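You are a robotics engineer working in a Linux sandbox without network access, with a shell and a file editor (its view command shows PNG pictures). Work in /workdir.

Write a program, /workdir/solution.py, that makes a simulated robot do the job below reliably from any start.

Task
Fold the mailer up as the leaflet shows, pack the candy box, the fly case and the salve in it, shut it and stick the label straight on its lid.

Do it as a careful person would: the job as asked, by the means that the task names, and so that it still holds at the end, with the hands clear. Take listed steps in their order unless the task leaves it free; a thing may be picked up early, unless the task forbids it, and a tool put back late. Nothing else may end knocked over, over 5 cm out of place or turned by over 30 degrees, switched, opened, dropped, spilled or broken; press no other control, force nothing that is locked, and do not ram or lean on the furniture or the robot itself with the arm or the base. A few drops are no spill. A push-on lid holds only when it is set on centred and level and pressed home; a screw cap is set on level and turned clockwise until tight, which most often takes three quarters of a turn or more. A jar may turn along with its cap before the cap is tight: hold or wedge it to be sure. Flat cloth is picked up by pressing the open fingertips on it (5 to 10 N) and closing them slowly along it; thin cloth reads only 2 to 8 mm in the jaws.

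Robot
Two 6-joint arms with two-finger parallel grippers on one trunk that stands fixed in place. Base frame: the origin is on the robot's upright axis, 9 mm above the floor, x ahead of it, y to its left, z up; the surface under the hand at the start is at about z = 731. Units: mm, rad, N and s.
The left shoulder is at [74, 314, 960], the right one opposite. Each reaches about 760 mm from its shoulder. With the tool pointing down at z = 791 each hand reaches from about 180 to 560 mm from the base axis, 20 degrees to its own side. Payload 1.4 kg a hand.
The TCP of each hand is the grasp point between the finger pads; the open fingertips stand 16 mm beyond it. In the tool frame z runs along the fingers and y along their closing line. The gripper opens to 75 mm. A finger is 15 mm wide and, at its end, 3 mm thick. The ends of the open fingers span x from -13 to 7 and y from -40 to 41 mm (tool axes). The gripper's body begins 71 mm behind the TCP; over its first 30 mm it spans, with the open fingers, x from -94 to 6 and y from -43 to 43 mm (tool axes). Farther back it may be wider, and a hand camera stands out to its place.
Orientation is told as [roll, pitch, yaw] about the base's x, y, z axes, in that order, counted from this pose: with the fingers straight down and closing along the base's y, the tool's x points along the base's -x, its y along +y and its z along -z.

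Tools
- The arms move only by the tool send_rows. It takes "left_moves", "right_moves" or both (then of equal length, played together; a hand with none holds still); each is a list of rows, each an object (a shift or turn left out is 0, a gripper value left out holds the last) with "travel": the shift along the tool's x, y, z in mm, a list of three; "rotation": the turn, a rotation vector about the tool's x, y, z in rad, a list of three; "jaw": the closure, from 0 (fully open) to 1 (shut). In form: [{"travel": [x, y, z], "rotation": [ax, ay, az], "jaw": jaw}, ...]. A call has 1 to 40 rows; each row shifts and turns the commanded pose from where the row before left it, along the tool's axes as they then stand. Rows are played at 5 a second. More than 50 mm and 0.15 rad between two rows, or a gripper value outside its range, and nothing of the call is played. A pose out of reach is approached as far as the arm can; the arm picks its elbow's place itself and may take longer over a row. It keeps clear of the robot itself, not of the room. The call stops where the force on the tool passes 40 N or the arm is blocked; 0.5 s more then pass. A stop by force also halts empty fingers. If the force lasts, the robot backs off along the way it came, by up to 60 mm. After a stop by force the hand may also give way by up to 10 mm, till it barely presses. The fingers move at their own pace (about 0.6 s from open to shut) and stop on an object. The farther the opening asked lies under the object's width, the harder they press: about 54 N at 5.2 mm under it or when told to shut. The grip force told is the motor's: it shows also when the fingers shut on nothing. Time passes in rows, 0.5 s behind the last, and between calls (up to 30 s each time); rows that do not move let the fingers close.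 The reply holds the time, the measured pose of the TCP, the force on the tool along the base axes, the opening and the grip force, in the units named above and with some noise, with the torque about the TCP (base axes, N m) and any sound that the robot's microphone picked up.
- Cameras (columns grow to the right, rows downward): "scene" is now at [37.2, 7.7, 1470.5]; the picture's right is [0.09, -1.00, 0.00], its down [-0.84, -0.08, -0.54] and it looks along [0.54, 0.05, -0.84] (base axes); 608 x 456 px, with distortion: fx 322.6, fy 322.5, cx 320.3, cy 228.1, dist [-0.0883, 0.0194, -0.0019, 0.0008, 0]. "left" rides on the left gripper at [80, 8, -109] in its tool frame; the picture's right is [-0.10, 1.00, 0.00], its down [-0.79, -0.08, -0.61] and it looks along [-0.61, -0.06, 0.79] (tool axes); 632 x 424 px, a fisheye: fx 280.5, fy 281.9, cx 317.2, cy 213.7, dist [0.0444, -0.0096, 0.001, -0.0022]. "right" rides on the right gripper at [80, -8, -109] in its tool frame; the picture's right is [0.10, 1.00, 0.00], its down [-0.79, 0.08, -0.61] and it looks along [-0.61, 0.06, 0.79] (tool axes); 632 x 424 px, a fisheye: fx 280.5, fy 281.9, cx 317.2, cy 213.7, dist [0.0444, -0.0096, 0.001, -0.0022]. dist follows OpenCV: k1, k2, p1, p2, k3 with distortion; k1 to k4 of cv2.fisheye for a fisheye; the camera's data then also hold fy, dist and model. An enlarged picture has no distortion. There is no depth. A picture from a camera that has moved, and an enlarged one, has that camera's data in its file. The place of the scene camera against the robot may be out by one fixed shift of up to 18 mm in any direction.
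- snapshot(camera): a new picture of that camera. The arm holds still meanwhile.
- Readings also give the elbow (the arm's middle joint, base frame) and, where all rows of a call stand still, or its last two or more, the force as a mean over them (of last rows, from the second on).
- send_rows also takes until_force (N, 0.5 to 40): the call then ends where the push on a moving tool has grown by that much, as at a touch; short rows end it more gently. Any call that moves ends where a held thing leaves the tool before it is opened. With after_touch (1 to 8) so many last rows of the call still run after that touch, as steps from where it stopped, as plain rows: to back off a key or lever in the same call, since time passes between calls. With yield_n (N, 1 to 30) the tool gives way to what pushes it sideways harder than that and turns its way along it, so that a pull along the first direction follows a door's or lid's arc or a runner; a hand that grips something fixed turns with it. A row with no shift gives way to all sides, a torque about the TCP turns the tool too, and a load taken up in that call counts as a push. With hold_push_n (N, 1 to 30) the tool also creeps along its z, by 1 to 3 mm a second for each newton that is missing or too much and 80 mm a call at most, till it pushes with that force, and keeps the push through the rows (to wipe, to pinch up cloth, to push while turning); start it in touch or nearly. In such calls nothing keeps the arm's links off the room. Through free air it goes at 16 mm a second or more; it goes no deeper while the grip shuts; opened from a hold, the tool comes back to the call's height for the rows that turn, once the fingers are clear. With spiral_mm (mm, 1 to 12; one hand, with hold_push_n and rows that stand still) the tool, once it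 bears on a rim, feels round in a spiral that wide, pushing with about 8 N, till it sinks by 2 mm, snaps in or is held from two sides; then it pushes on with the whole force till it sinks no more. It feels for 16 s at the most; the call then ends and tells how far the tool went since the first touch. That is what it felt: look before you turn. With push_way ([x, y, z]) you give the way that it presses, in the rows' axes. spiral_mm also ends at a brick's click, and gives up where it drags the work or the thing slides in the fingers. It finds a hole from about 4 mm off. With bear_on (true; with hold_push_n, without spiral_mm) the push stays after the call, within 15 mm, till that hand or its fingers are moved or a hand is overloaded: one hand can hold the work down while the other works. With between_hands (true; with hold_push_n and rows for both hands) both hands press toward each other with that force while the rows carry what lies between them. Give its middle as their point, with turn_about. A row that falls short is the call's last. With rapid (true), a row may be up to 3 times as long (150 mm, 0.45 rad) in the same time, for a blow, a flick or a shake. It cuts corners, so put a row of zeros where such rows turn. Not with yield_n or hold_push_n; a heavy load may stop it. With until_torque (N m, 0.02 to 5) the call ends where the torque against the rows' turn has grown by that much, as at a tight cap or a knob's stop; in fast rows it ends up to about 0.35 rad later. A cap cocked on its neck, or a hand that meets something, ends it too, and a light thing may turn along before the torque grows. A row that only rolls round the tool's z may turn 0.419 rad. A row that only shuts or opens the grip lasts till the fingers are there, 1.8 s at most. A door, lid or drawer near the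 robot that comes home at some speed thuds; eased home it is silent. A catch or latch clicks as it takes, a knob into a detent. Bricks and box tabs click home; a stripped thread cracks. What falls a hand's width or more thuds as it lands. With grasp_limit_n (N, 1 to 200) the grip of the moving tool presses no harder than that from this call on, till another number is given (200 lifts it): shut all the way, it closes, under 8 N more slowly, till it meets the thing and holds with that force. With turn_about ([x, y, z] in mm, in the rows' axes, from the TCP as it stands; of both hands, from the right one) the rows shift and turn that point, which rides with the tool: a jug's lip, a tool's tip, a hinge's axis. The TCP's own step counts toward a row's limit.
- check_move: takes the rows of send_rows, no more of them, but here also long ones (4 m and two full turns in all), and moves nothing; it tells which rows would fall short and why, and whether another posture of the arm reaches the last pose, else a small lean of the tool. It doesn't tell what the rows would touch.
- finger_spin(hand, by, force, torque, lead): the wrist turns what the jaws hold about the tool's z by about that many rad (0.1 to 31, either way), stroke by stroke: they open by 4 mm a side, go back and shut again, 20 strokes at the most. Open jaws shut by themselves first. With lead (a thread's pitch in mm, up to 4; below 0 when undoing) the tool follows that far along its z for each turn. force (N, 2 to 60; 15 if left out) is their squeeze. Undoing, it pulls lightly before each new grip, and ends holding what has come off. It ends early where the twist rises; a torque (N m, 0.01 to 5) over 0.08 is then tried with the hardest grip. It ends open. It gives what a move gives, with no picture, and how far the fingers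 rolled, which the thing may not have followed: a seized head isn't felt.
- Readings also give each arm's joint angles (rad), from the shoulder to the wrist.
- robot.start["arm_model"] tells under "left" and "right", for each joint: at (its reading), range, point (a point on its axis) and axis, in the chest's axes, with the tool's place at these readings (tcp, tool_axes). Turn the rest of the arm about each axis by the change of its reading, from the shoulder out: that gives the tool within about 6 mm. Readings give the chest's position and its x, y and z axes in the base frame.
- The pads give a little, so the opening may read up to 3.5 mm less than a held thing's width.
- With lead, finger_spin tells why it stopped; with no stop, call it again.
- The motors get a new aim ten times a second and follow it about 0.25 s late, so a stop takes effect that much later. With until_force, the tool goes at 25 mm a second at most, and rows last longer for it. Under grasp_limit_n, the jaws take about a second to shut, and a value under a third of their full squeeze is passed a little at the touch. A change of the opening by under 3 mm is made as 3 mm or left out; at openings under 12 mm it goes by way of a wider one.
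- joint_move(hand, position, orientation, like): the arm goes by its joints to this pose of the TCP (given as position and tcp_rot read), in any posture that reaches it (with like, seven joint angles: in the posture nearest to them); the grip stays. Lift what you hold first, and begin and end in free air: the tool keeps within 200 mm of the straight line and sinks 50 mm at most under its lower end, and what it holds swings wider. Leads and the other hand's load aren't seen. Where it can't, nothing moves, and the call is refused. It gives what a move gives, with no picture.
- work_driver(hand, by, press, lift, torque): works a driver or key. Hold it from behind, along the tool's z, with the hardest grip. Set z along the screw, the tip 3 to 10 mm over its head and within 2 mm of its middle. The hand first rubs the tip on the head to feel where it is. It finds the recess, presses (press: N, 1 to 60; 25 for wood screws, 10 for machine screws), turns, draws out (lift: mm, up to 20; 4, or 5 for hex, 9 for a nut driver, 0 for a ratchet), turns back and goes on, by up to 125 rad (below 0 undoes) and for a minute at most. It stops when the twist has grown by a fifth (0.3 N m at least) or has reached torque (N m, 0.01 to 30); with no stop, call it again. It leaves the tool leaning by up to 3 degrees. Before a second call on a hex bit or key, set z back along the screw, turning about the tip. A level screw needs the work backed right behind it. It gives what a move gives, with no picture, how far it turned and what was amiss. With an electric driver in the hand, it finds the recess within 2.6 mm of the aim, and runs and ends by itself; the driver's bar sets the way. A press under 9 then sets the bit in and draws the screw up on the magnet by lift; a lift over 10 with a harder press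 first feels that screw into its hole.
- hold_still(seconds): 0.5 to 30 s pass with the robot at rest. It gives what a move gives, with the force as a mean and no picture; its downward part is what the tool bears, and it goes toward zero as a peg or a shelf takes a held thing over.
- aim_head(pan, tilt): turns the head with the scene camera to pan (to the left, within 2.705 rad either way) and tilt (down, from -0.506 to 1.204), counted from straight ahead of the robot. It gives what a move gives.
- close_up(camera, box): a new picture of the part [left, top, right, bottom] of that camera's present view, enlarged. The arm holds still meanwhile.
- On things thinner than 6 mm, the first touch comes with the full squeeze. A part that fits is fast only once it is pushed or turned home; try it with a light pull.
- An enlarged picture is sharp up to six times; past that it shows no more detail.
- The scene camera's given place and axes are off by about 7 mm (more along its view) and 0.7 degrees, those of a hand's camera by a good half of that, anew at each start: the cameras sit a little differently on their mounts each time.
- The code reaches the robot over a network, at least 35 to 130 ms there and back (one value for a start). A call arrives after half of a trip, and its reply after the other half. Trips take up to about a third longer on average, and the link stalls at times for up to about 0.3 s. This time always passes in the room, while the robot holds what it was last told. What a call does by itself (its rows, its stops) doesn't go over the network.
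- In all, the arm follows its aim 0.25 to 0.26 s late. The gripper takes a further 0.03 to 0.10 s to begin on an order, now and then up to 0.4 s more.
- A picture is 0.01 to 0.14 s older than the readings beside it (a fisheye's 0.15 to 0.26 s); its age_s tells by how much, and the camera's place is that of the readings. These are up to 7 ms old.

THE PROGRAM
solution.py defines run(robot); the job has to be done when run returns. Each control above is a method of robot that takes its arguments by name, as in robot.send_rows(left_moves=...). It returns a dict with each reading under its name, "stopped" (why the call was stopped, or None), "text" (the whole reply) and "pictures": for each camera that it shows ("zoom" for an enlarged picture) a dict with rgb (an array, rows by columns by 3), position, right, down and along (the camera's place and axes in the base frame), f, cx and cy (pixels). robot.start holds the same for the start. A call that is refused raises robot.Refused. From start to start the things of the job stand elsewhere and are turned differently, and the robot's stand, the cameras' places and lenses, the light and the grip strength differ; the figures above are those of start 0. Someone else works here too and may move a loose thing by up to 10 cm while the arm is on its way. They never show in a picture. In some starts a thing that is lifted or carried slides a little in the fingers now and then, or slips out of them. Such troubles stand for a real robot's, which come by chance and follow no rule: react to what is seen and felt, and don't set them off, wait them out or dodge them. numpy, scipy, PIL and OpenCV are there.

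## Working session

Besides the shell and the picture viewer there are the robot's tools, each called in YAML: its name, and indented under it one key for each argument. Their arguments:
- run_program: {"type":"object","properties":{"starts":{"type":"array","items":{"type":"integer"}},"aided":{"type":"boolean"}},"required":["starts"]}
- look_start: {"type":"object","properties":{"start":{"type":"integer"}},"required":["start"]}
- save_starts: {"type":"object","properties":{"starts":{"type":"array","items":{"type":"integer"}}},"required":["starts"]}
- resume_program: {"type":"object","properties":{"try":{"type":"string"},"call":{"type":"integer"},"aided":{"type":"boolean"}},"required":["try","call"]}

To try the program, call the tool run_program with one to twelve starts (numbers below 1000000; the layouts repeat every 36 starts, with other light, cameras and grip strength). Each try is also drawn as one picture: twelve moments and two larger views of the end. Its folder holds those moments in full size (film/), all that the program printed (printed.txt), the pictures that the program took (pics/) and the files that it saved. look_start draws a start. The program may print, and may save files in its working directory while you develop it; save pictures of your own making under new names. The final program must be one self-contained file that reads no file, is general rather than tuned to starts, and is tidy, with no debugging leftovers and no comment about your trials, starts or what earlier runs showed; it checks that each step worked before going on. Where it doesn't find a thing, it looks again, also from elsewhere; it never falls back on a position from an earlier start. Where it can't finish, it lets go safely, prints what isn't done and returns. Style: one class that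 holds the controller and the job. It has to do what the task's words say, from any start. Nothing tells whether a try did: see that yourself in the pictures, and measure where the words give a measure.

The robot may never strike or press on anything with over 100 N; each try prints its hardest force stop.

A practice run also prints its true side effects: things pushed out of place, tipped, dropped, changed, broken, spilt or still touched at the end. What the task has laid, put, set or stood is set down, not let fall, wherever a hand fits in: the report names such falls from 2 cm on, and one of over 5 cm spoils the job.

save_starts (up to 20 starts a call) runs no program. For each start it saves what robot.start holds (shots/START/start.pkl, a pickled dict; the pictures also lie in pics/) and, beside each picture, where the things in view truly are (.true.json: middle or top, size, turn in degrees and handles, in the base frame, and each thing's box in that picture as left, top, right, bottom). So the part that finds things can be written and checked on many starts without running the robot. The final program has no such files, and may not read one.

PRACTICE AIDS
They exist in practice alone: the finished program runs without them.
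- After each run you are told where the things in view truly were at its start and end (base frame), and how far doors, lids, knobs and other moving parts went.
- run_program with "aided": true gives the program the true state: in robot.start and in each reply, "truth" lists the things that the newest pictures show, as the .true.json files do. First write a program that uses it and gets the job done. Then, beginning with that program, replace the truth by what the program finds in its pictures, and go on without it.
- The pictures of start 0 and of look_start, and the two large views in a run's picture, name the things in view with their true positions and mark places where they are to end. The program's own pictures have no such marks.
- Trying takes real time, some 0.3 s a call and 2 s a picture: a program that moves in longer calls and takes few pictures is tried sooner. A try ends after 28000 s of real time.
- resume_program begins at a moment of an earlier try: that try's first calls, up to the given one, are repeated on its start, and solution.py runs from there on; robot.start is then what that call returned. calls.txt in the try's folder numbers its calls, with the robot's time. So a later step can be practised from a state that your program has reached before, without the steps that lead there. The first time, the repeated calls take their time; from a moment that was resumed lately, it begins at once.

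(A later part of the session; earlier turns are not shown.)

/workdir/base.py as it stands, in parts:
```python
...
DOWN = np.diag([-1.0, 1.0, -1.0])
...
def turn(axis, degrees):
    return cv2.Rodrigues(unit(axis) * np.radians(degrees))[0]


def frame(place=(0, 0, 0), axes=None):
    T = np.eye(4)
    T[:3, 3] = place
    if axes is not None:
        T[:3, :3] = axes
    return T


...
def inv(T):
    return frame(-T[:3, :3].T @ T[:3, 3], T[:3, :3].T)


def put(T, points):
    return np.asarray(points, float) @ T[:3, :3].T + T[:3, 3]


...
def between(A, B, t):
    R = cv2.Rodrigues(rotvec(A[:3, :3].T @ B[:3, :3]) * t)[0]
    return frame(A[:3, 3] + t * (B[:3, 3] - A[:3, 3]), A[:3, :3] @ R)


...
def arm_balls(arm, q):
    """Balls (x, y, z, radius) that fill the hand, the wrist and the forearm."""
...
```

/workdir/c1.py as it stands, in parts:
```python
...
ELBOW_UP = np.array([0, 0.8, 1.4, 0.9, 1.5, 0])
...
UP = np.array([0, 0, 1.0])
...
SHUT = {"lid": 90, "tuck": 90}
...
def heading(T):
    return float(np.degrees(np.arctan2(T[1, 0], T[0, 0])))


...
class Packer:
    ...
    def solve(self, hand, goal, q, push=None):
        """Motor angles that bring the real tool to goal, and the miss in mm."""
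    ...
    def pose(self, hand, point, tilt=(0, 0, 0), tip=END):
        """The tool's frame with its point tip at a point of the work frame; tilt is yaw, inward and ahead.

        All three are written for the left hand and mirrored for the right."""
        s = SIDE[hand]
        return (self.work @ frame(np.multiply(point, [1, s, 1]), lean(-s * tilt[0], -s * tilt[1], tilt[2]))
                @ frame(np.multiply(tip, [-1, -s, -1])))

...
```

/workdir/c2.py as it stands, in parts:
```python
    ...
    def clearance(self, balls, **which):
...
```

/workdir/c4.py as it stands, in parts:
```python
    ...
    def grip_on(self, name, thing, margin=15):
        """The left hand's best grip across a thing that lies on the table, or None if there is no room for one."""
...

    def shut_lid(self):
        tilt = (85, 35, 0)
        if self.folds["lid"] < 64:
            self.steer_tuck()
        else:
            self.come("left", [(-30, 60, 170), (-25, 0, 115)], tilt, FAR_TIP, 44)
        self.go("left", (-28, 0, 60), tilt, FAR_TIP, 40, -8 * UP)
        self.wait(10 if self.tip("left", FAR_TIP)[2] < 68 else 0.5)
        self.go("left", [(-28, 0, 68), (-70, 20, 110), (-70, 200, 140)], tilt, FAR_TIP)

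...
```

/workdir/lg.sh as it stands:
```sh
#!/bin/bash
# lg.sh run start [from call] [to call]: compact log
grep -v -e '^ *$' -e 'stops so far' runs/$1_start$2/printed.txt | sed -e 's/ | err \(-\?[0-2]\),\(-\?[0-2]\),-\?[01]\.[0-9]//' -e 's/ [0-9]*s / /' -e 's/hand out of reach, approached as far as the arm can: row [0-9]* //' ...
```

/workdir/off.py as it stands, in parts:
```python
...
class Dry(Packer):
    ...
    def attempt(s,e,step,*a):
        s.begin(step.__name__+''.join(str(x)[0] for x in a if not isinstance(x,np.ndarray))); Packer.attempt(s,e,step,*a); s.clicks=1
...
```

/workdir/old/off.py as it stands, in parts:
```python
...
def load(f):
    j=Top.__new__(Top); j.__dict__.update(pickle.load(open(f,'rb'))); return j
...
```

View /workdir/a.png

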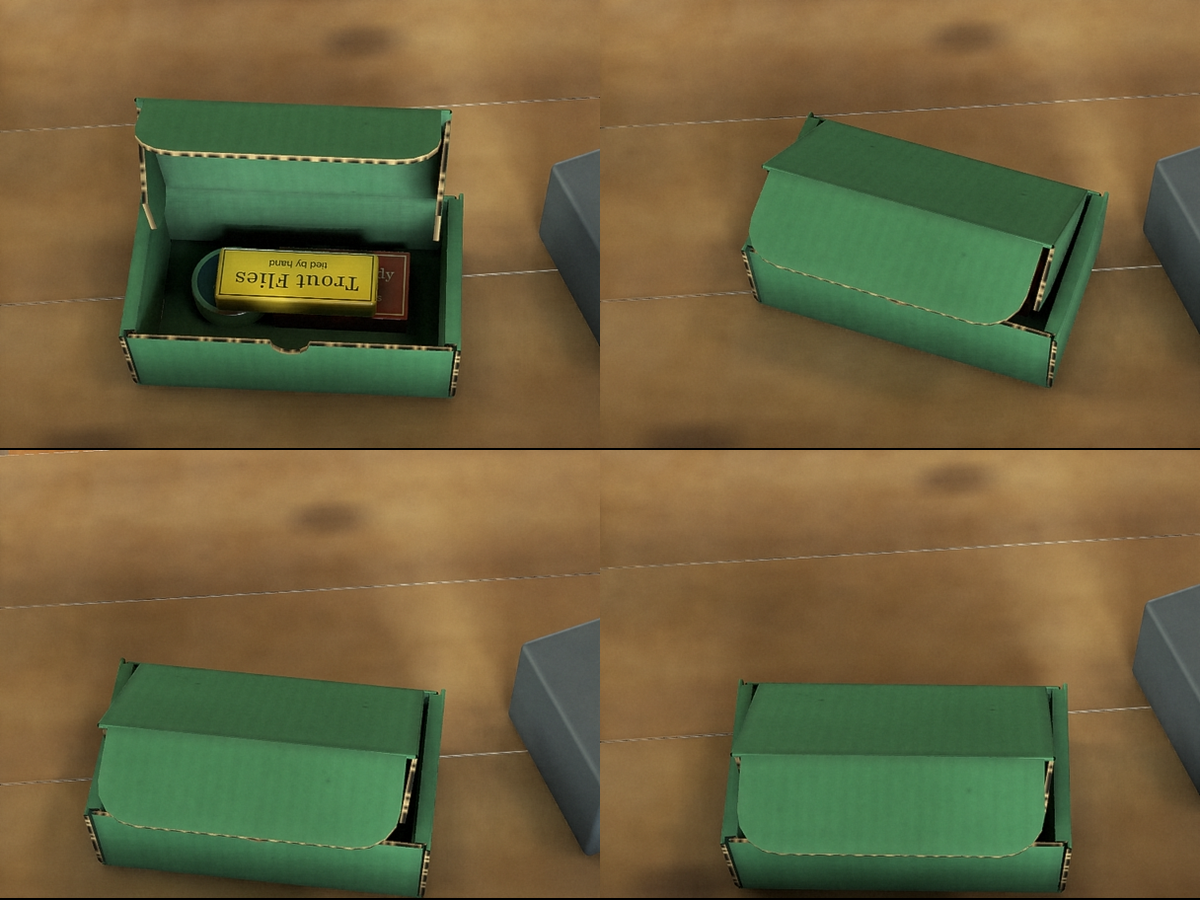

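```bash
cd /workdir && awk '$1>=795 && $1<=840' runs/095_start98/trace.txt | cut -c1-200 | grep -v -e settle; cat > /tmp/s98.py <<'E'
exec(open('off.py').read())
for n in ('745','770','794','819'):
    f=glob.glob('runs/095_start98/%s_*.state'%n)[0]; d=pickle.load(open(f,'rb'))
    j=Dry(); j.__dict__.update({k:v for k,v in d.items() if k in('arm','box','leaflet','table','feeder','q','goal','folds')})
    j.attempt(SHUT,j.shut_lid); c=j.log['shut_lid']; print(n,{k:v for k,v in c.items() if k!='balls'},put(inv(j.box),j.feeder[:3,3]),heading(j.feeder))
    j.work=j.box
    P=j.pose('right',(60,-8,42),(90,52,0)); q,m=j.solve('right',P,ELBOW_UP); b=arm_balls(j.arm['right'],q); print(q,m)
    cl=[j.clearance(x[None]) for x in b]; k=np.argsort(cl)[:4]; print([(i,round(cl[i]),np.r_[put(inv(j.box),b[i,:3]),b[i,3]].round()) for i in k])
E
python3 /tmp/s98.py
```

```text
795 steer_tuck:13 R 17,171,146 e -3,1,-4 F -6,2,-0 w0.0 | 
796 steer_tuck:13 R 73,109,90 e 1,1,-2 F -5,2,1 w0.0 | 
797 steer_tuck:14 L -39,111,219 e 1,1,-1 F -5,1,-2 w44.1 | 
798 fork:6 L -43,5,133 e -3,-1,-2 F -3,1,0 w55.1  R 73,109,90 e 1,1,-2 F -1,-0,-0 w0.0 | 
803 fork:6 L -44,7,102 e -1,2,-3 F -0,1,2 w55.1  R 73,109,90 e 1,1,-2 F -1,1,0 w0.0 | lid=59 tuck=55
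804 fork:6 L -44,6,99 e -4,4,-6 F 3,-1,-0 w55.1  R 73,109,90 e 1,1,-2 F -0,0,0 w0.0 | lid=61 tuck=57
805 fork:6 L -39,6,98 e 1,5,-4 F 3,0,-0 w52.1  R 73,109,90 e 1,1,-2 F -1,1,1 w0.0 | lid=66
806 steer_tuck:21 R 88,16,58 e 20,24,16 F -9,11,13 w0.0 | 
807 steer_tuck:22 R 88,16,61 e 28,24,19 F 3,5,9 w0.0 | 
808 fork:6 L -31,2,104 e 3,3,-2 F 0,-1,-1 w52.1  R 92,17,65 e 32,25,23 F 1,6,8 w0.0 | lid=67
809 fork:6 L -10,1,109 e 22,4,5 F 5,-1,-0 w49.0  R 91,16,66 e 31,24,24 F 2,7,10 w0.0 | lid=70
810 fork:6 L -7,1,107 e 24,5,7 F 3,-1,1 w49.0  R 91,15,67 e 31,23,25 F 6,6,9 w0.0 | 
811 fork:6 L -10,-3,102 e 22,2,6 F -3,0,3 w49.0  R 91,15,67 e 31,23,25 F 6,7,10 w0.0 | lid=71
812 fork:6 L -8,-2,89 e 30,5,11 F 2,0,3 w52.8  R 91,14,67 e 31,22,25 F 6,6,10 w0.0 | lid=85
813 steer_tuck:27 L -41,-5,75 e 3,6,-4 F 0,2,3 w44.1  R 72,18,74 e -3,-12,14 F -0,-4,4 w0.0 | tuck=54 x=394 y=72 yaw=4
814 steer_tuck:29 R 30,191,139 e 0,1,-1 F 3,-0,-1 w0.0 | 
815 shut_lid:6 L -38,0,68 e 11,8,3 F -0,3,10 w44.1 | tuck=46
817 shut_lid:8 L -93,193,144 e -2,-0,-1 F -3,-1,-1 w44.1 | x=389
818 withdraw:4 L -183,319,242 e 1,1,-1 F 1,0,0 w44.1  R -160,481,241 e -2,1,-3 F -3,-3,-3 w0.0 | lid=53 tuck=48
820 steer_tuck:13 R 18,172,147 e -2,2,-3 F -6,1,1 w0.0 | 
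821 steer_tuck:13 R 75,110,91 e 3,2,-1 F -0,1,2 w0.0 | 
822 steer_tuck:14 L -40,109,218 e -0,-1,-2 F 0,-0,2 w44.1 | 
823 fork:6 L -41,4,130 e -1,1,-2 F -0,-0,4 w54.0  R 74,110,90 e 2,2,-2 F 1,1,2 w0.0 | 
828 fork:6 L -48,5,98 e -5,3,-4 F -3,2,2 w54.0  R 74,110,90 e 2,2,-2 F 0,1,0 w0.0 | lid=61 tuck=57
829 fork:6 L -49,7,98 e -9,4,-7 F -2,0,-1 w54.0  R 74,110,90 e 2,2,-2 F 0,1,0 w0.0 | 
830 fork:6 L -40,7,97 e -0,6,-6 F 2,-1,0 w54.0  R 74,110,90 e 2,2,-2 F -1,0,2 w0.0 | lid=66
832 let_go:4 L -41,6,97 e 0,0,-0 F -1,1,-0 w74.9  R 71,26,69 e -0,-1,-0 F 2,-1,1 w25.1 | lid=64
833 let_go:5 L -42,6,111 e -0,0,-0 F 0,-0,-2 w74.9  R 68,27,80 e -3,0,-5 F -0,-0,-2 w74.9 | lid=56 x=387
834 withdraw:4 L -115,338,243 e -1,0,-0 F 1,1,0 w74.9  R -171,459,241 e -0,-1,-2 F -1,-1,-2 w74.9 | lid=53
838 let_go:4 L -116,338,243 e -1,0,-1 F -1,-1,-2 w74.9  R -168,461,241 e -1,-0,-2 F -1,-1,-2 w74.9 | 
839 let_go:5 L -115,338,257 e 0,1,-2 F -1,-1,-2 w74.9  R -169,461,255 e -2,-0,-3 F -1,-1,-1 w74.9 | 
840 withdraw:4 L -116,338,244 e -1,0,0 F 2,1,1 w74.9  R -167,461,244 e 1,1,1 F 3,0,1 w74.9 | 
745 {'miss': np.float64(1.5984533625520174), 'gap': 44.397110268068715, 'obs': np.float64(-30.996508900218203), 'rows': 224, 'miss@': ('l', 1589), 'obs@': ('r', 1606), 'gap@': 1589} [  -4.6 -241.5   73.5] 26.029592514038086
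[ 0.6  1.   1.3  0.2  0.8 -0.7] 0.00019519080851981174
[(np.int64(10), -23, array([  60., -151.,   57.,   20.])), (np.int64(9), 1, array([  60., -138.,   73.,    8.])), (np.int64(8), 11, array([  60., -128.,   85.,    8.])), (np.int64(7), 25, array([  60., -119.,   97.,    8.]))]
770 {'miss': np.float64(18.468928400311555), 'gap': 47.72511813722494, 'obs': np.float64(-39.78055449095484), 'rows': 220, 'miss@': ('l', 1589), 'obs@': ('r', 1600), 'gap@': 1589} [  31.8 -227.8   73.5] 26.029592514038086
[ 0.5  0.9  1.5 -0.   0.9 -0.5] 0.3526449346638939
[(np.int64(10), -38, array([  60., -151.,   57.,   20.])), (np.int64(9), -11, array([  60., -138.,   73.,    8.])), (np.int64(8), 1, array([  60., -128.,   85.,    8.])), (np.int64(7), 13, array([  60., -119.,   97.,    8.]))]
794 {'miss': np.float64(5.003465257933296), 'gap': 44.46054985045993, 'obs': np.float64(-32.035644641773956), 'rows': 219, 'miss@': ('l', 1589), 'obs@': ('r', 1606), 'gap@': 1589} [  16.1 -236.2   73.5] 26.029592514038086
[ 0.6  0.9  1.4  0.1  0.8 -0.7] 0.0001568217740632806
[(np.int64(10), -25, array([  60., -151.,   57.,   20.])), (np.int64(9), -1, array([  60., -138.,   73.,    8.])), (np.int64(8), 9, array([  60., -128.,   85.,    8.])), (np.int64(7), 23, array([  60., -119.,   97.,    8.]))]
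819 {'miss': np.float64(0.24612772213526612), 'gap': 44.40999148355179, 'obs': np.float64(-30.272686222177583), 'rows': 218, 'miss@': ('r', 1606), 'obs@': ('r', 1606), 'gap@': 1589} [  27.9 -234.6   73.5] 26.029592514038086
[ 0.6  0.9  1.5  0.1  0.8 -0.8] 0.00013986845598085203
[(np.int64(10), -14, array([  60., -151.,   57.,   20.])), (np.int64(9), 10, array([  60., -138.,   73.,    8.])), (np.int64(8), 20, array([  60., -128.,   85.,    8.])), (np.int64(7), 33, array([  60., -119.,   97.,    8.]))]
```

View /workdir/runs/095_start98/film.png

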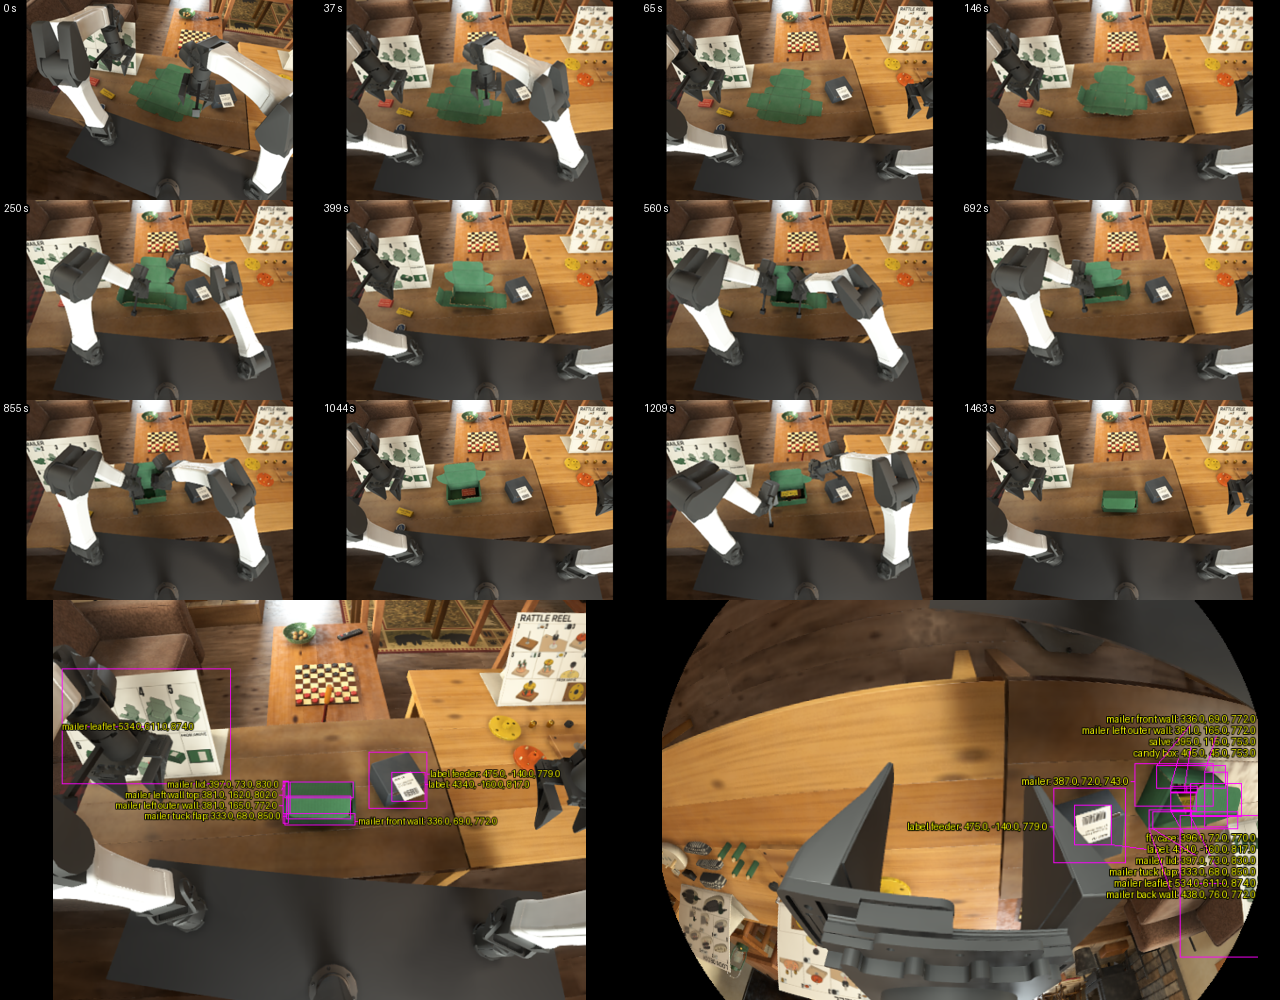

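```bash
cd /workdir && awk '$1>=383 && $1<=402' runs/095_start128/trace.txt | cut -c1-200; awk '$1>=287 && $1<=304' runs/095_start68/trace.txt | cut -c1-200;  awk '$1>=378 && $1<=394' runs/095_start77/trace.txt | cut -c1-200; sed -n 1249,1253p solution.py; grep -h 'STOP.*force' runs/09[0-5]_start*/printed.txt | sed -e "s/.*\['\([a-z_]*\):.*(\(left\|right\) hand).*/\1 \2/" | sort | uniq -c
```

```text
383 pull_side:3 R -31,44,107 e -2,-5,-0 F -4,4,0 w0.0 | 
384 pull_side:3 R -8,29,18 e -0,-4,3 F -1,1,2 w0.0 | 
385 pin:1 R -7,28,9 e 1,-5,8 F -1,1,18 w0.0 | 
386 pull_side:4 L -30,194,127 e -0,1,2 F -1,1,1 w49.6 | 
387 pull_side:4 L -2,168,35 e -2,-0,-1 F -3,1,2 w49.6 | 
388 pull_side:5 L 0,167,36 e 0,-2,0 F -2,-1,1 w2.1 | Lt=10 Li=65
389 pull_side:6 L -1,161,57 e -1,3,-0 F 2,3,-4 w2.1 | Lo=18 Li=54
390 pull_side:6 L -0,147,77 e -0,2,1 F 2,4,-1 w2.1 | Lo=37 Li=42
391 pull_side:6 L -3,130,90 e -3,2,1 F -2,5,-0 w2.1 | Lo=56 Lt=6 Li=27
392 pull_side:6 L -1,105,101 e -1,-4,3 F -1,4,4 w2.1 | Lo=81 Li=3
393 pull_side:6 L -1,104,100 e -1,15,1 F -3,11,2 w2.2 | Lo=82 Li=2
394 pull_side:6 L -1,103,100 e -1,14,0 F -4,12,1 w2.2 | 
396 pull_side:8 L -1,134,90 e -1,-1,1 F 7,-2,-2 w2.1 | Lo=55 Li=18
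398 let_go:4 L -1,135,89 e -0,-0,-0 F 1,0,1 w55.1  R -8,25,10 e 0,-2,2 F 0,1,1 w25.0 | F=91 B=87 Lo=45 y=61
399 let_go:5 L -1,135,103 e -0,1,-1 F 0,-0,-1 w75.0  R -14,25,18 e -6,-2,-5 F 1,-0,-2 w74.6 | y=55
400 withdraw:4 L -139,350,242 e 1,-2,-2 F -2,-3,-3 w75.0  R -229,440,252 e -3,-3,8 F -2,-2,-2 w74.6 | 
287 pull_side:3 R -32,48,107 e -3,-1,0 F -3,4,0 w0.0 | 
288 pull_side:3 R -9,30,17 e -1,-3,2 F -0,1,3 w0.0 | 
289 pin:1 R -10,28,8 e -2,-5,6 F -2,1,17 w0.0 | 
290 pull_side:4 L -32,193,124 e -2,1,-2 F -3,1,1 w49.9 | 
291 pull_side:4 L -3,169,32 e -3,1,-3 F -1,1,1 w49.9 | 
292 pull_side:5 L -3,166,33 e -3,-1,-3 F -2,0,3 w2.1 | Li=69
293 pull_side:6 L -1,160,57 e -1,2,0 F 6,2,-3 w2.1 | B=88 Lo=18 Li=56
294 pull_side:6 L -7,147,73 e -7,3,-3 F -1,2,-4 w2.1 | Lo=36 Li=45
295 pull_side:6 L -5,129,90 e -5,1,0 F 1,3,-1 w2.1 | Lo=57 Li=27
296 pull_side:6 L -4,107,99 e -4,-2,2 F 2,4,2 w2.1 | Lo=78 Li=7
297 pull_side:6 L -7,104,98 e -7,15,-2 F -4,11,2 w2.2 | Lo=82 Li=3
298 pull_side:6 L -7,104,98 e -7,15,-2 F -3,13,2 w2.2 | 
300 pull_side:8 L -5,134,88 e -5,-2,0 F -1,-1,-2 w2.1 | Lo=58 Li=17
302 let_go:4 L -6,133,88 e 0,-0,-0 F 0,0,-1 w55.1  R -8,25,10 e 1,-1,1 F 2,-2,-0 w25.0 | Lo=44 Li=24 y=75
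303 let_go:5 L -6,133,102 e 0,-0,-1 F -0,-0,-2 w75.0  R -13,30,18 e -4,3,-7 F 2,-1,-2 w75.0 | B=86 lid=1 y=64
304 withdraw:4 L -205,308,249 e -1,-0,2 F -1,-1,-4 w75.0  R -144,489,258 e -0,-1,11 F -1,-2,-2 w75.0 | 
378 pull_side:3 R -29,49,108 e 0,1,1 F -4,4,0 w0.0 | 
379 pull_side:3 R -9,36,15 e -1,3,-0 F -1,1,2 w0.0 | B=88
380 pin:1 R -5,35,9 e 3,2,7 F 1,1,17 w0.0 | 
381 pull_side:4 L -31,194,123 e -1,1,-2 F -2,0,1 w49.9 | 
382 pull_side:4 L 1,169,36 e 1,2,0 F -4,2,1 w49.9 | 
383 pull_side:5 L 3,166,37 e 3,-1,1 F -2,-1,2 w2.2 | Li=65
384 pull_side:6 L -1,160,56 e -1,2,-1 F -0,2,-2 w2.2 | Lo=17 Lt=10 Li=55 x=443
385 pull_side:6 L -1,149,74 e -1,4,-1 F -0,4,-2 w2.2 | Lo=34 Li=44
386 pull_side:6 L -3,129,92 e -3,1,2 F -2,4,-1 w2.2 | Lo=57 Lt=7 Li=26
387 pull_side:6 L -2,106,100 e -2,-3,3 F -3,4,-0 w2.2 | Lo=80 Li=3
388 pull_side:6 L -2,102,101 e -2,13,1 F -5,10,0 w2.2 | Lo=83 Li=-0
389 pull_side:6 L 1,101,102 e 1,12,3 F -1,10,2 w2.2 | 
392 let_go:4 L -0,103,101 e -0,-0,-0 F -2,1,0 w27.1  R -5,30,10 e 1,-3,2 F -0,1,0 w25.0 | Lo=54 Lt=10 Li=23 x=445 y=12
393 let_go:5 L 2,99,114 e 2,-3,-2 F -0,0,-2 w74.9  R -10,32,19 e -4,-1,-4 F 1,0,-2 w74.9 | B=86 Lo=45 y=0
394 withdraw:4 L -179,379,236 e 1,-2,-7 F -3,-1,-3 w74.9  R -223,416,253 e -0,-1,10 F -2,-2,-2 w74.9 | 
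        self.bend(hand, lambda a: rolled(a, min(75 + a / 3, 90), 38), steps(outer, 94, 20), lambda a: (0, max(15 - a / 3, 0), 22), 3, 5)
        self.wait(4)
        self.go(hand, rolled(55, 80, 38), (0, 10, 22))
        self.go(hand, rolled(55, 80, 38), (0, 10, 22), jaw=30)
        self.go(hand, rolled(55, 80, 80), (0, 15, 25))
      2 attempt right
      2 come right
      1 crease_wall right
      1 pull_side left
      3 pull_side right
      1 raise_inner left
      1 roll_side left
      2 seat_tab left
      1 seat_tab right
      1 shut right
      1 slide left
      1 slide right
      2 steer_tuck right
```

```bash
cd /workdir && ./lg.sh 095 77 100 230 | cut -c1-120; awk '$1>=146 && $1<=156' runs/095_start77/trace.txt | cut -c1-200; ./lg.sh 095 128 575 790 | cut -c1-150
```

```text
[109 slide] at 425,9,173
  # stroke left 0 14 (50, 25, 12)
  # stroke right 0 12 (50, 25, 12)
[121 slide] at 403,-11,145
  # stroke left 0 7 (50, 25, 12)
  # stroke right 0 7 (50, 25, 12)
[134 slide] at 380,5,122
  # stroke left 0 6 (50, 25, 12)
  # stroke right 0 5 (90, 15, 20)
[146 slide] at 381,24,97
  # stroke left 0 9 (90, 15, 20)
  # stroke right 0 5 (50, 25, 12)
  STOP 152 ['slide:1393', 'rub:876', 'move:715', 'play:1847'] stopped in row 3 (left hand): the force on the tool passed
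[158 slide] Lw=-30~-0 at 329,5,87
  # stroke left 0 8 (50, 25, 12)
  # stroke right 0 7 (50, 25, 12)
[171 slide] Lw=-30~-0 at 302,-40,79
  # stroke left 1 2 (-30, 10, 0)
  # stroke right 0 7 (50, 25, 12)
[184 slide] Lw=-4~-0 at 340,-18,49
  # stroke left 0 9 (50, 25, 12)
  # stroke right 0 13 (50, 25, 12)
[196 slide] at 424,20,18
  # stroke left 0 21 (50, 25, 12)
  # stroke right 0 15 (50, 25, 12)
[208 slide] at 439,16,7
  # stroke left 0 22 (50, 25, 12)
  # stroke right 0 19 (50, 25, 12)
[220 slide] at 445,16,3
149 rub:5 L -132,139,11 e -1,1,-2 F 1,0,4 w0.0  R 114,77,12 e -1,0,-0 F -0,0,2 w0.0 | 
150 rub:6 L -135,141,0 e -4,4,2 F -7,4,22 w0.0  R 112,78,6 e -2,1,8 F -1,1,8 w0.0 | F=3 lid=-6 tuck=2 Lw=-15 z=751 tilt=3
151 rub:9 L -137,143,-3 e -17,2,-2 F -18,0,26 w0.0  R 109,82,9 e -0,-9,10 F 4,-4,6 w0.0 | B=-4 lid=-10 tuck=5 Lw=-30 x=379 y=24 z=756 yaw=96 tilt=6
153 let_go:4 L -149,148,-10 e -2,2,-1 F -2,0,3 w24.7  R 96,95,13 e 0,1,-0 F -2,1,1 w25.0 | B=-1 lid=-1 tuck=1 Lw=-45 x=332 y=6 yaw=83 tilt=3
154 let_go:5 L -164,150,-9 e -17,3,-14 F 6,-4,-27 w69.1  R 94,97,19 e -1,3,-9 F 1,-0,-2 w74.9 | Lw=-76 Ro=-2 x=327 y=8 z=761 tilt=6
155 withdraw:4 L -149,360,245 e -2,-3,3 F -1,-2,-2 w74.9  R -146,433,247 e 0,-4,5 F 2,0,-0 w74.9 | F=0 Lw=-30 x=332 y=5 z=748 yaw=87 tilt=0
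[583 crease_top_r] Ri~77 at 424,116,7
  STOP 594 ['seat_tab:1289', 'go:835', 'move:715', 'play:1847'] stopped in row 3 (right hand): the held thing left the tool; the commanded pose is now
  STOP 598 ['seat_tab:1293', 'go:835', 'move:715', 'play:1847'] stopped in row 8 (right hand): the held thing left the tool; the commanded pose is now
[638 seat_tab_r] Rfe~86 Ro~91 Rt~91 Ri~98 at 428,115,6
!645 click
[651 press_top_r_1] at 428,115,6
[658 shift] Lt=86~90 Li=94~90 Rbe~90 Ri~90 at 432,69,9
  # drag candy box [355.  486.6] [-20  20] (0, 0, 20)
[675 drag_c] at 432,69,9
  # hand sees candy box True [0.4 1.5] 0
  STOP 689 ['pack:1501', 'carry:1495', 'move:715', 'play:1847'] stopped in row 6 (left hand): the held thing left the tool; the commanded pose is now 
[691 mid] B=89~89 at 432,69,9
[697 pack_c] at 432,69,9
  # drag candy box [345.3 430.2] [ 0 40] (0, 0, 20)
[715 drag_c] at 432,69,9
  # hand sees candy box True [1.1 1.3] 0
[726 pack_c] at 432,69,9
  # hand sees candy box True [1.1 1.5] 0
  STOP 735 ['pack:1498', 'take:1481', 'move:715', 'play:1847'] stopped in row 31 (left hand): the arm was blocked (forearm on something outside); the 
  ! 735 the left forearm leant on something, up to 28 N
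  ! 736 the left forearm leant on something, up to 7 N
  ! 737 the left forearm leant on something, up to 7 N
  ! 738 left (row 21: joint 4 at its end (1 is at the shoulder); short by 10.0 mm and 0.105 rad)
  ! 739 left (row 5: joint 4 at its end (1 is at the shoulder); short by 9.0 mm and 0.087 rad)
[743 pack_c] at 432,69,9
  # drag candy box [355.7 481.5] [-20  20] (0, 0, 20)
[761 drag_c] at 432,69,9
  # hand sees candy box True [1.4 1.4] 0
[776 mid] at 432,69,9
[786 pack_c] at 427,68,9
  # drag salve [212.4 440.9] [80 60] (0, 20, 0)
```

```bash
cd /workdir && grep -h 'STOP.*force' runs/09[3-5]_start*/printed.txt | sed -e "s/'go.*\]//" | cut -c1-190; grep -n -E '^ *(39[5-8]) ' runs/095_start128/calls.txt | cut -c1-400; grep -rh -m1 'force on the tool passed' runs/0[0-6]*/printed.txt | head -3 | cut -c1-700; python3 - <<'E'
import pickle,numpy as np
np.set_printoptions(precision=0,suppress=True)
L=pickle.load(open('lay.pkl','rb'))
print(L[5].keys())
for s in range(36):
    l=L[s]; E=l['E']; T=np.linalg.inv(E); f=lambda p:(T@np.r_[p[:3],1])[:2]
    print(s,E[0,3].round(),f(l['leaf'][:3,3]),f(l['T']['label']['centre']),end=' | ')
E
```

```text
  STOP 716 ['shut:1621', 'achieve:1076', 'attempt:1829', 'attempt:1086'] stopped (right hand): the force on the tool passed its limit at 67 N (the readings are from after the stop); the comm
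  STOP 778 ['attempt:1085', 'withdraw:819', 'move:734', 'play:1840'] stopped in row 4 (right hand): the force on the tool passed its limit at 51 N (the readings are from after the stop); th
  STOP 444 ['raise_inner:1125',  stopped in row 9 (left hand): the force on the tool passed its limit at 40 N (the readings are from after the stop); the
  STOP 290 ['pull_side:1268',  stopped in row 1 (right hand): the force on the tool passed its limit at 40 N (the readings are from after the stop); th
  STOP 186 ['slide:1402', 'rub:892', 'move:736', 'play:1856'] stopped in row 2 (right hand): the force on the tool passed its limit at 42 N (the readings are from after the stop); th
  STOP 209 ['crease_wall:1156',  stopped in row 3 (right hand): the force on the tool passed its limit at 40 N (the readings are from after the stop); th
  STOP 755 ['steer_tuck:1609',  stopped in row 6 (right hand): the force on the tool passed its limit at 40 N (the readings are from after the stop); th
  STOP 397 ['pull_side:1252',  stopped in row 1 (right hand): the force on the tool passed its limit at 40 N (the readings are from after the stop); th
  STOP 301 ['pull_side:1252',  stopped in row 1 (right hand): the force on the tool passed its limit at 40 N (the readings are from after the stop); th
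  STOP 152 ['slide:1393', 'rub:876', 'move:715', 'play:1847'] stopped in row 3 (left hand): the force on the tool passed its limit at 46 N (the readings are from after the stop); the
  STOP 391 ['pull_side:1251',  stopped in row 2 (left hand): the force on the tool passed its limit at 40 N (the readings are from after the stop); the
  STOP 498 ['seat_tab:1289',  stopped in row 2 (left hand): the force on the tool passed its limit at 40 N (the readings are from after the stop); the
  STOP 831 ['steer_tuck:1600',  stopped in row 6 (right hand): the force on the tool passed its limit at 40 N (the readings are from after the stop); th
395:395 645.2 s hold_still
396:396 646.4 s send_rows
397:397 647.3 s send_rows
398:398 648.4 s send_rows
  ! stopped in row 3 (left hand): the force on the tool passed its limit at 51 N (the readings are from after the stop); the commanded pose is now the measured one
  ! stopped in row 2 (left hand): the force on the tool passed its limit at 47 N (the readings are from after the stop); the commanded pose is now the measured one
  ! stopped in row 6 (left hand): the force on the tool passed its limit at 41 N (the readings are from after the stop); the commanded pose is now the measured one
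dict_keys(['T', 'E', 'leaf', 'box'])
0 328.0 [352. 174.] [ 151. -321.] | 1 192.0 [323. 192.] [ 180. -318.] | 2 181.0 [364. 268.] [ 163. -322.] | 3 210.0 [293. 211.] [ 313. -299.] | 4 224.0 [352. 126.] [ 270. -237.] | 5 252.0 [345. 238.] [ 256. -307.] | 6 340.0 [334. 205.] [ 269. -220.] | 7 271.0 [348. 178.] [ 278. -308.] | 8 194.0 [327. 192.] [ 204. -327.] | 9 290.0 [345. 197.] [ 229. -282.] | 10 187.0 [317. 228.] [ 287. -277.] | 11 383.0 [291. 199.] [ 203. -276.] | 12 207.0 [344. 241.] [ 107. -285.] | 13 266.0 [332. 186.] [ 340. -301.] | 14 253.0 [345. 209.] [ 255. -310.] | 15 335.0 [328. 138.] [ 245. -281.] | 16 302.0 [335. 177.] [ 179. -298.] | 17 307.0 [345. 187.] [ 181. -269.] | 18 229.0 [345. 162.] [  88. -324.] | 19 273.0 [348. 222.] [ 249. -268.] | 20 175.0 [291. 219.] [ 190. -322.] | 21 343.0 [275. 158.] [ 301. -207.] | 22 184.0 [345. 124.] [  97. -379.] | 23 352.0 [344. 198.] [ 166. -359.] | 24 268.0 [340. 246.] [ 203. -277.] | 25 311.0 [328.  98.] [ 191. -376.] | 26 203.0 [287. 222.] [ 220. -321.] | 27 225.0 [342. 203.] [ 329. -245.] | 28 214.0 [308. 234.] [ 190. -267.] | 29 297.0 [312. 236.] [ 257. -242.] | 30 234.0 [348. 178.] [ 294. -217.] | 31 219.0 [345. 211.] [ 215. -169.] | 32 272.0 [340.  98.] [ 262. -308.] | 33 202.0 [344. 181.] [ 307. -237.] | 34 302.0 [340. 198.] [ 287. -224.] | 35 248.0 [352. 190.] [ 219. -343.] | 
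```

```bash
cd /workdir && awk '($1>=676 && $1<=697) || ($1>=716 && $1<=743) || ($1>=762 && $1<=776)' runs/095_start128/trace.txt | cut -c1-200; cat > /tmp/s128.py <<'E'
exec(open('off.py').read())
for n,p in (('675',None),('715',None),('726',None),('761',None)):
    f=glob.glob('runs/095_start128/%s_*.state'%n)[0]; d=pickle.load(open(f,'rb'))
    j=Dry(); j.__dict__.update({k:v for k,v in d.items() if k in('arm','box','leaflet','table','feeder','q','goal','folds','packing')})
    t=d['truth']['candy box'] if 'candy box' in d['truth'] else [t for t in d['state']['truth'] if t['name']=='candy box'][0]
    thing=frame(t['centre'],turn(UP,t['yaw'])); g=j.grip_on('candy box',thing)
    print(n,t['centre'],t['yaw'],j.q['left'],'leaf',j.leaflet[:3,3],heading(j.leaflet))
    if g is not None:
        print(' grip yaw',heading(g@frame(axes=DOWN)),j.solve('left',g,ELBOW_UP)[0])
        q=j.q['left']
        for t in np.linspace(0,1,6):
            P=between(j.goal['left'],frame(80*UP)@g,t); q,m=j.solve('left',P,q); print('   ',q,round(m),round(j.clearance(arm_balls(j.arm['left'],q))))
E
python3 /tmp/s128.py; ls runs/095_start128/v_7[0-5]*png runs/095_start128/film
```

```text
680 take:3 L -23,447,82 e -1,-3,-1 F -3,-2,1 w75.0 | 
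683 take:12 L -21,448,26 e 0,-3,-1 F -0,-1,2 w72.0 | 
684 settle:9 L -22,450,25 e -1,-2,-2 F -3,-2,1 w72.0 | 
685 settle:9 L -22,451,27 e -0,-1,-1 F -1,-2,-2 w72.0 | 
686 take:14 L -21,452,4 e 0,1,1 F -0,-0,2 w72.0 | 
687 take:15 L -22,453,2 e -0,1,-1 F -2,-2,1 w47.1 | 
688 carry:3 L -22,452,47 e -1,1,-0 F 2,1,-3 w47.1 | 
690 carry:3 L -37,228,54 e -1,1,-2 F -0,1,-1 w0.0 | 
692 let_go:4 L -37,228,54 e -1,1,-1 F 2,1,-1 w25.0  R -262,433,242 e -1,-1,-3 F -2,-0,-2 w25.0 | 
693 let_go:5 L -35,228,71 e 2,1,1 F -0,-1,-2 w75.0  R -260,434,257 e 1,0,-2 F -1,-2,-2 w75.0 | 
694 withdraw:4 L -139,355,243 e 0,-2,-2 F -1,-1,0 w75.0  R -261,434,245 e -0,-0,1 F 2,1,1 w75.0 | 
720 take:3 L -10,415,82 e -0,-0,-1 F -3,-2,-0 w75.0 | 
723 let_go:4 L -11,415,82 e -0,-0,-1 F -3,-2,1 w75.0  R -261,434,245 e -0,-0,1 F 2,1,1 w75.0 | 
724 let_go:5 L -10,415,95 e 1,-0,-3 F 0,-0,-2 w75.0  R -262,433,256 e -1,-1,-3 F -1,-0,-2 w75.0 | 
725 withdraw:4 L -137,359,247 e 2,2,2 F 2,2,0 w75.0  R -260,435,245 e 1,1,0 F 2,2,1 w75.0 | 
732 take:3 L -11,414,82 e -1,-1,-1 F -2,-2,1 w75.0 | 
736 let_go:4 L 38,441,83 e -1,-0,-1 F 3,-1,1 w75.0  R -261,435,245 e 0,0,0 F 0,-0,0 w75.0 | 
737 let_go:5 L 34,441,91 e -4,0,-8 F 1,-1,-1 w75.0  R -261,434,257 e -0,-0,-3 F -2,-2,-1 w75.0 | 
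740 withdraw:4 L -127,369,232 e 12,13,-12 F 3,0,1 w75.0  R -261,433,245 e 0,-1,0 F 2,2,1 w75.0 | 
766 take:3 L -26,441,84 e -2,-2,1 F -2,-2,0 w74.9 | 
769 take:12 L -23,441,27 e -1,-3,-1 F -1,0,2 w71.9 | 
770 settle:9 L -25,442,26 e -2,-1,-2 F -3,-2,1 w71.9 | 
771 settle:9 L -23,443,27 e -1,-0,-1 F -0,-1,-2 w71.9 | 
772 take:14 L -24,444,2 e -1,-0,-0 F 0,-0,1 w71.9 | 
773 take:15 L -24,444,2 e -1,-0,-0 F 0,-0,2 w47.1 | 
774 carry:3 L -22,444,46 e -0,0,-2 F -2,-3,-1 w47.1 | 
775 carry:3 L -39,227,55 e -3,-0,0 F 2,0,-0 w47.1 | 
675 [339.0, 511.0, 752.0] 158.0 [-0.4 -0.1  1.8  1.4  1.6 -0.5] leaf [478.5 297.3 739.7] 6.999999999999999
 grip yaw -22.000000000000018 [-0.6  0.6  2.   0.5  1.4 -1.1]
    [-0.4 -0.1  1.8  1.4  1.6 -0.5] 0 68
    [-0.5 -0.   1.9  1.3  1.5 -0.6] 0 82
    [-0.5  0.1  1.9  1.1  1.5 -0.7] 0 109
    [-0.5  0.2  1.9  1.   1.5 -0.9] 0 100
    [-0.6  0.3  1.9  0.9  1.4 -1. ] 0 73
    [-0.6  0.4  1.9  0.8  1.4 -1.1] 0 46
715 [357.0, 478.0, 752.0] 133.0 [-0.4 -0.1  1.8  1.4  1.6 -0.5] leaf [478.5 297.3 739.7] 6.999999999999999
 grip yaw -47.000000000000014 [-0.5  0.6  2.   0.5  1.4 -1.4]
    [-0.4 -0.1  1.8  1.4  1.6 -0.5] 0 68
    [-0.4 -0.   1.9  1.3  1.5 -0.7] 0 87
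    [-0.4  0.1  1.9  1.1  1.5 -0.9] 0 109
    [-0.5  0.2  1.9  1.   1.5 -1. ] 0 92
    [-0.5  0.3  1.9  0.9  1.4 -1.2] 0 62
    [-0.5  0.4  1.9  0.8  1.4 -1.4] 0 31
726 [357.0, 478.0, 752.0] 133.0 [-0.4 -0.1  1.8  1.4  1.6 -0.5] leaf [478.5 297.3 739.7] 6.999999999999999
 grip yaw -47.000000000000014 [-0.5  0.6  2.   0.5  1.4 -1.4]
    [-0.4 -0.1  1.8  1.4  1.6 -0.5] 0 68
    [-0.4 -0.   1.9  1.3  1.5 -0.7] 0 87
    [-0.4  0.1  1.9  1.1  1.5 -0.9] 0 109
    [-0.5  0.2  1.9  1.   1.5 -1. ] 0 92
    [-0.5  0.3  1.9  0.9  1.4 -1.2] 0 62
    [-0.5  0.4  1.9  0.8  1.4 -1.4] 0 31
761 [340.0, 503.0, 752.0] 133.0 [-0.4 -0.1  1.8  1.4  1.6 -0.5] leaf [478.5 297.3 739.7] 6.999999999999999
 grip yaw -47.000000000000014 [-0.6  0.6  2.   0.5  1.4 -1.5]
    [-0.4 -0.1  1.8  1.4  1.6 -0.5] 0 68
    [-0.4 -0.   1.9  1.3  1.5 -0.7] 0 89
    [-0.5  0.   1.9  1.1  1.5 -0.9] 0 109
    [-0.5  0.1  1.9  1.   1.5 -1.1] 0 101
    [-0.5  0.3  1.9  0.9  1.4 -1.3] 0 73
    [-0.6  0.4  1.9  0.8  1.4 -1.5] 0 47
runs/095_start128/v_715_drag_c.png
runs/095_start128/v_721_hand_l.png
runs/095_start128/v_726_pack_c.png
runs/095_start128/v_733_hand_l.png
runs/095_start128/v_743_pack_c.png

runs/095_start128/film:
00_0s.png
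01_72s.png
02_158s.png
03_375s.png
04_579s.png
05_894s.png
06_1153s.png
07_1196s.png
08_1246s.png
09_1294s.png
10_1485s.png
11_1681s.png
```

```bash
cd /workdir && for s in 94 100 90; do echo == $s; ./lg.sh 095 $s 70 330 | awk '/raise_inner/{exit}1' | grep -v -e cal -e recentre -e 'stroke [a-z]* 0' | cut -c1-140; done
```

```text
== 94
[71 look] at 391,75,-157
  ! 88 right (row 1: the arm would meet the robot's body; short by 12.0 mm and 0.017 rad)
  ! 89 right (row 1: the arm would meet the robot's body; short by 13.0 mm and 0.017 rad)
  ! 90 right (row 1: the arm would meet the robot's body; short by 9.0 mm and 0.035 rad)
[95 slide] at 402,59,-157
  ! 103 right (row 1: the arm would meet the robot's body; short by 18.0 mm and 0.035 rad)
  ! 104 right (row 1: the arm would meet the robot's body; short by 17.0 mm and 0.052 rad)
[109 slide] at 399,50,-157
  ! 117 right (row 1: the arm would meet the robot's body; short by 14.0 mm and 0.035 rad)
  ! 118 right (row 1: the arm would meet the robot's body; short by 19.0 mm and 0.07 rad)
[123 slide] at 398,47,-157
  ! 130 right (row 1: the arm would meet the robot's body; short by 7.0 mm and 0.017 rad)
  ! 131 right (row 1: the arm would meet the robot's body; short by 16.0 mm and 0.035 rad)
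  ! 132 right (row 1: the arm would meet the robot's body; short by 17.0 mm and 0.052 rad)
[137 slide] at 398,47,-157
  ! 144 right (row 1: the arm would meet the robot's body; short by 7.0 mm and 0.017 rad)
  ! 145 right (row 1: the arm would meet the robot's body; short by 22.0 mm and 0.052 rad)
  ! 146 right (row 1: the arm would meet the robot's body; short by 11.0 mm and 0.035 rad)
[151 slide] at 397,47,-157
  ! 158 right (row 1: the arm would meet the robot's body; short by 6.0 mm and 0.017 rad)
  ! 159 right (row 1: the arm would meet the robot's body; short by 12.0 mm and 0.017 rad)
  ! 160 right (row 1: the arm would meet the robot's body; short by 23.0 mm and 0.07 rad)
[165 slide] at 397,47,-157
  ! 173 left (row 4: the arm would meet the robot's body; short by 6.0 mm and 0.0 rad)
  ! 174 left (row 1: the arm would meet the robot's body; short by 15.0 mm and 0.052 rad)
[179 slide] at 384,55,-124
[191 slide] at 346,74,-93
[203 slide] at 318,66,-64
  # stroke left 1 8 (90, 15, 20)
[216 slide] at 308,42,-33
[228 slide] at 295,21,-10
[240 slide] at 302,14,-3
[252 slide] at 367,24,2
[264 slide] at 414,31,4
== 100
[71 look] at 511,39,118
[92 slide] at 583,11,119
[104 slide] at 584,3,84
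[116 slide] at 557,14,48
[128 slide] at 570,37,21
[140 slide] at 564,44,12
[152 slide] at 549,45,6
[164 slide] at 541,45,2
[176 slide] at 461,58,9
[188 slide] at 451,59,11
[200 slide] at 450,59,11
[212 slide] at 449,59,12
[224 slide] at 449,59,12
[236 slide] at 449,59,12
== 90
[71 look] at 529,-8,-133
[92 slide] at 572,-93,-132
[104 slide] at 578,-104,-132
[117 slide] at 554,-117,-106
[129 slide] at 566,-114,-78
[141 slide] at 560,-101,-53
[153 slide] at 547,-111,-29
[165 slide] at 527,-125,-17
[177 slide] at 517,-132,-10
[189 slide] at 441,-54,-6
[201 slide] at 419,-44,-5
```

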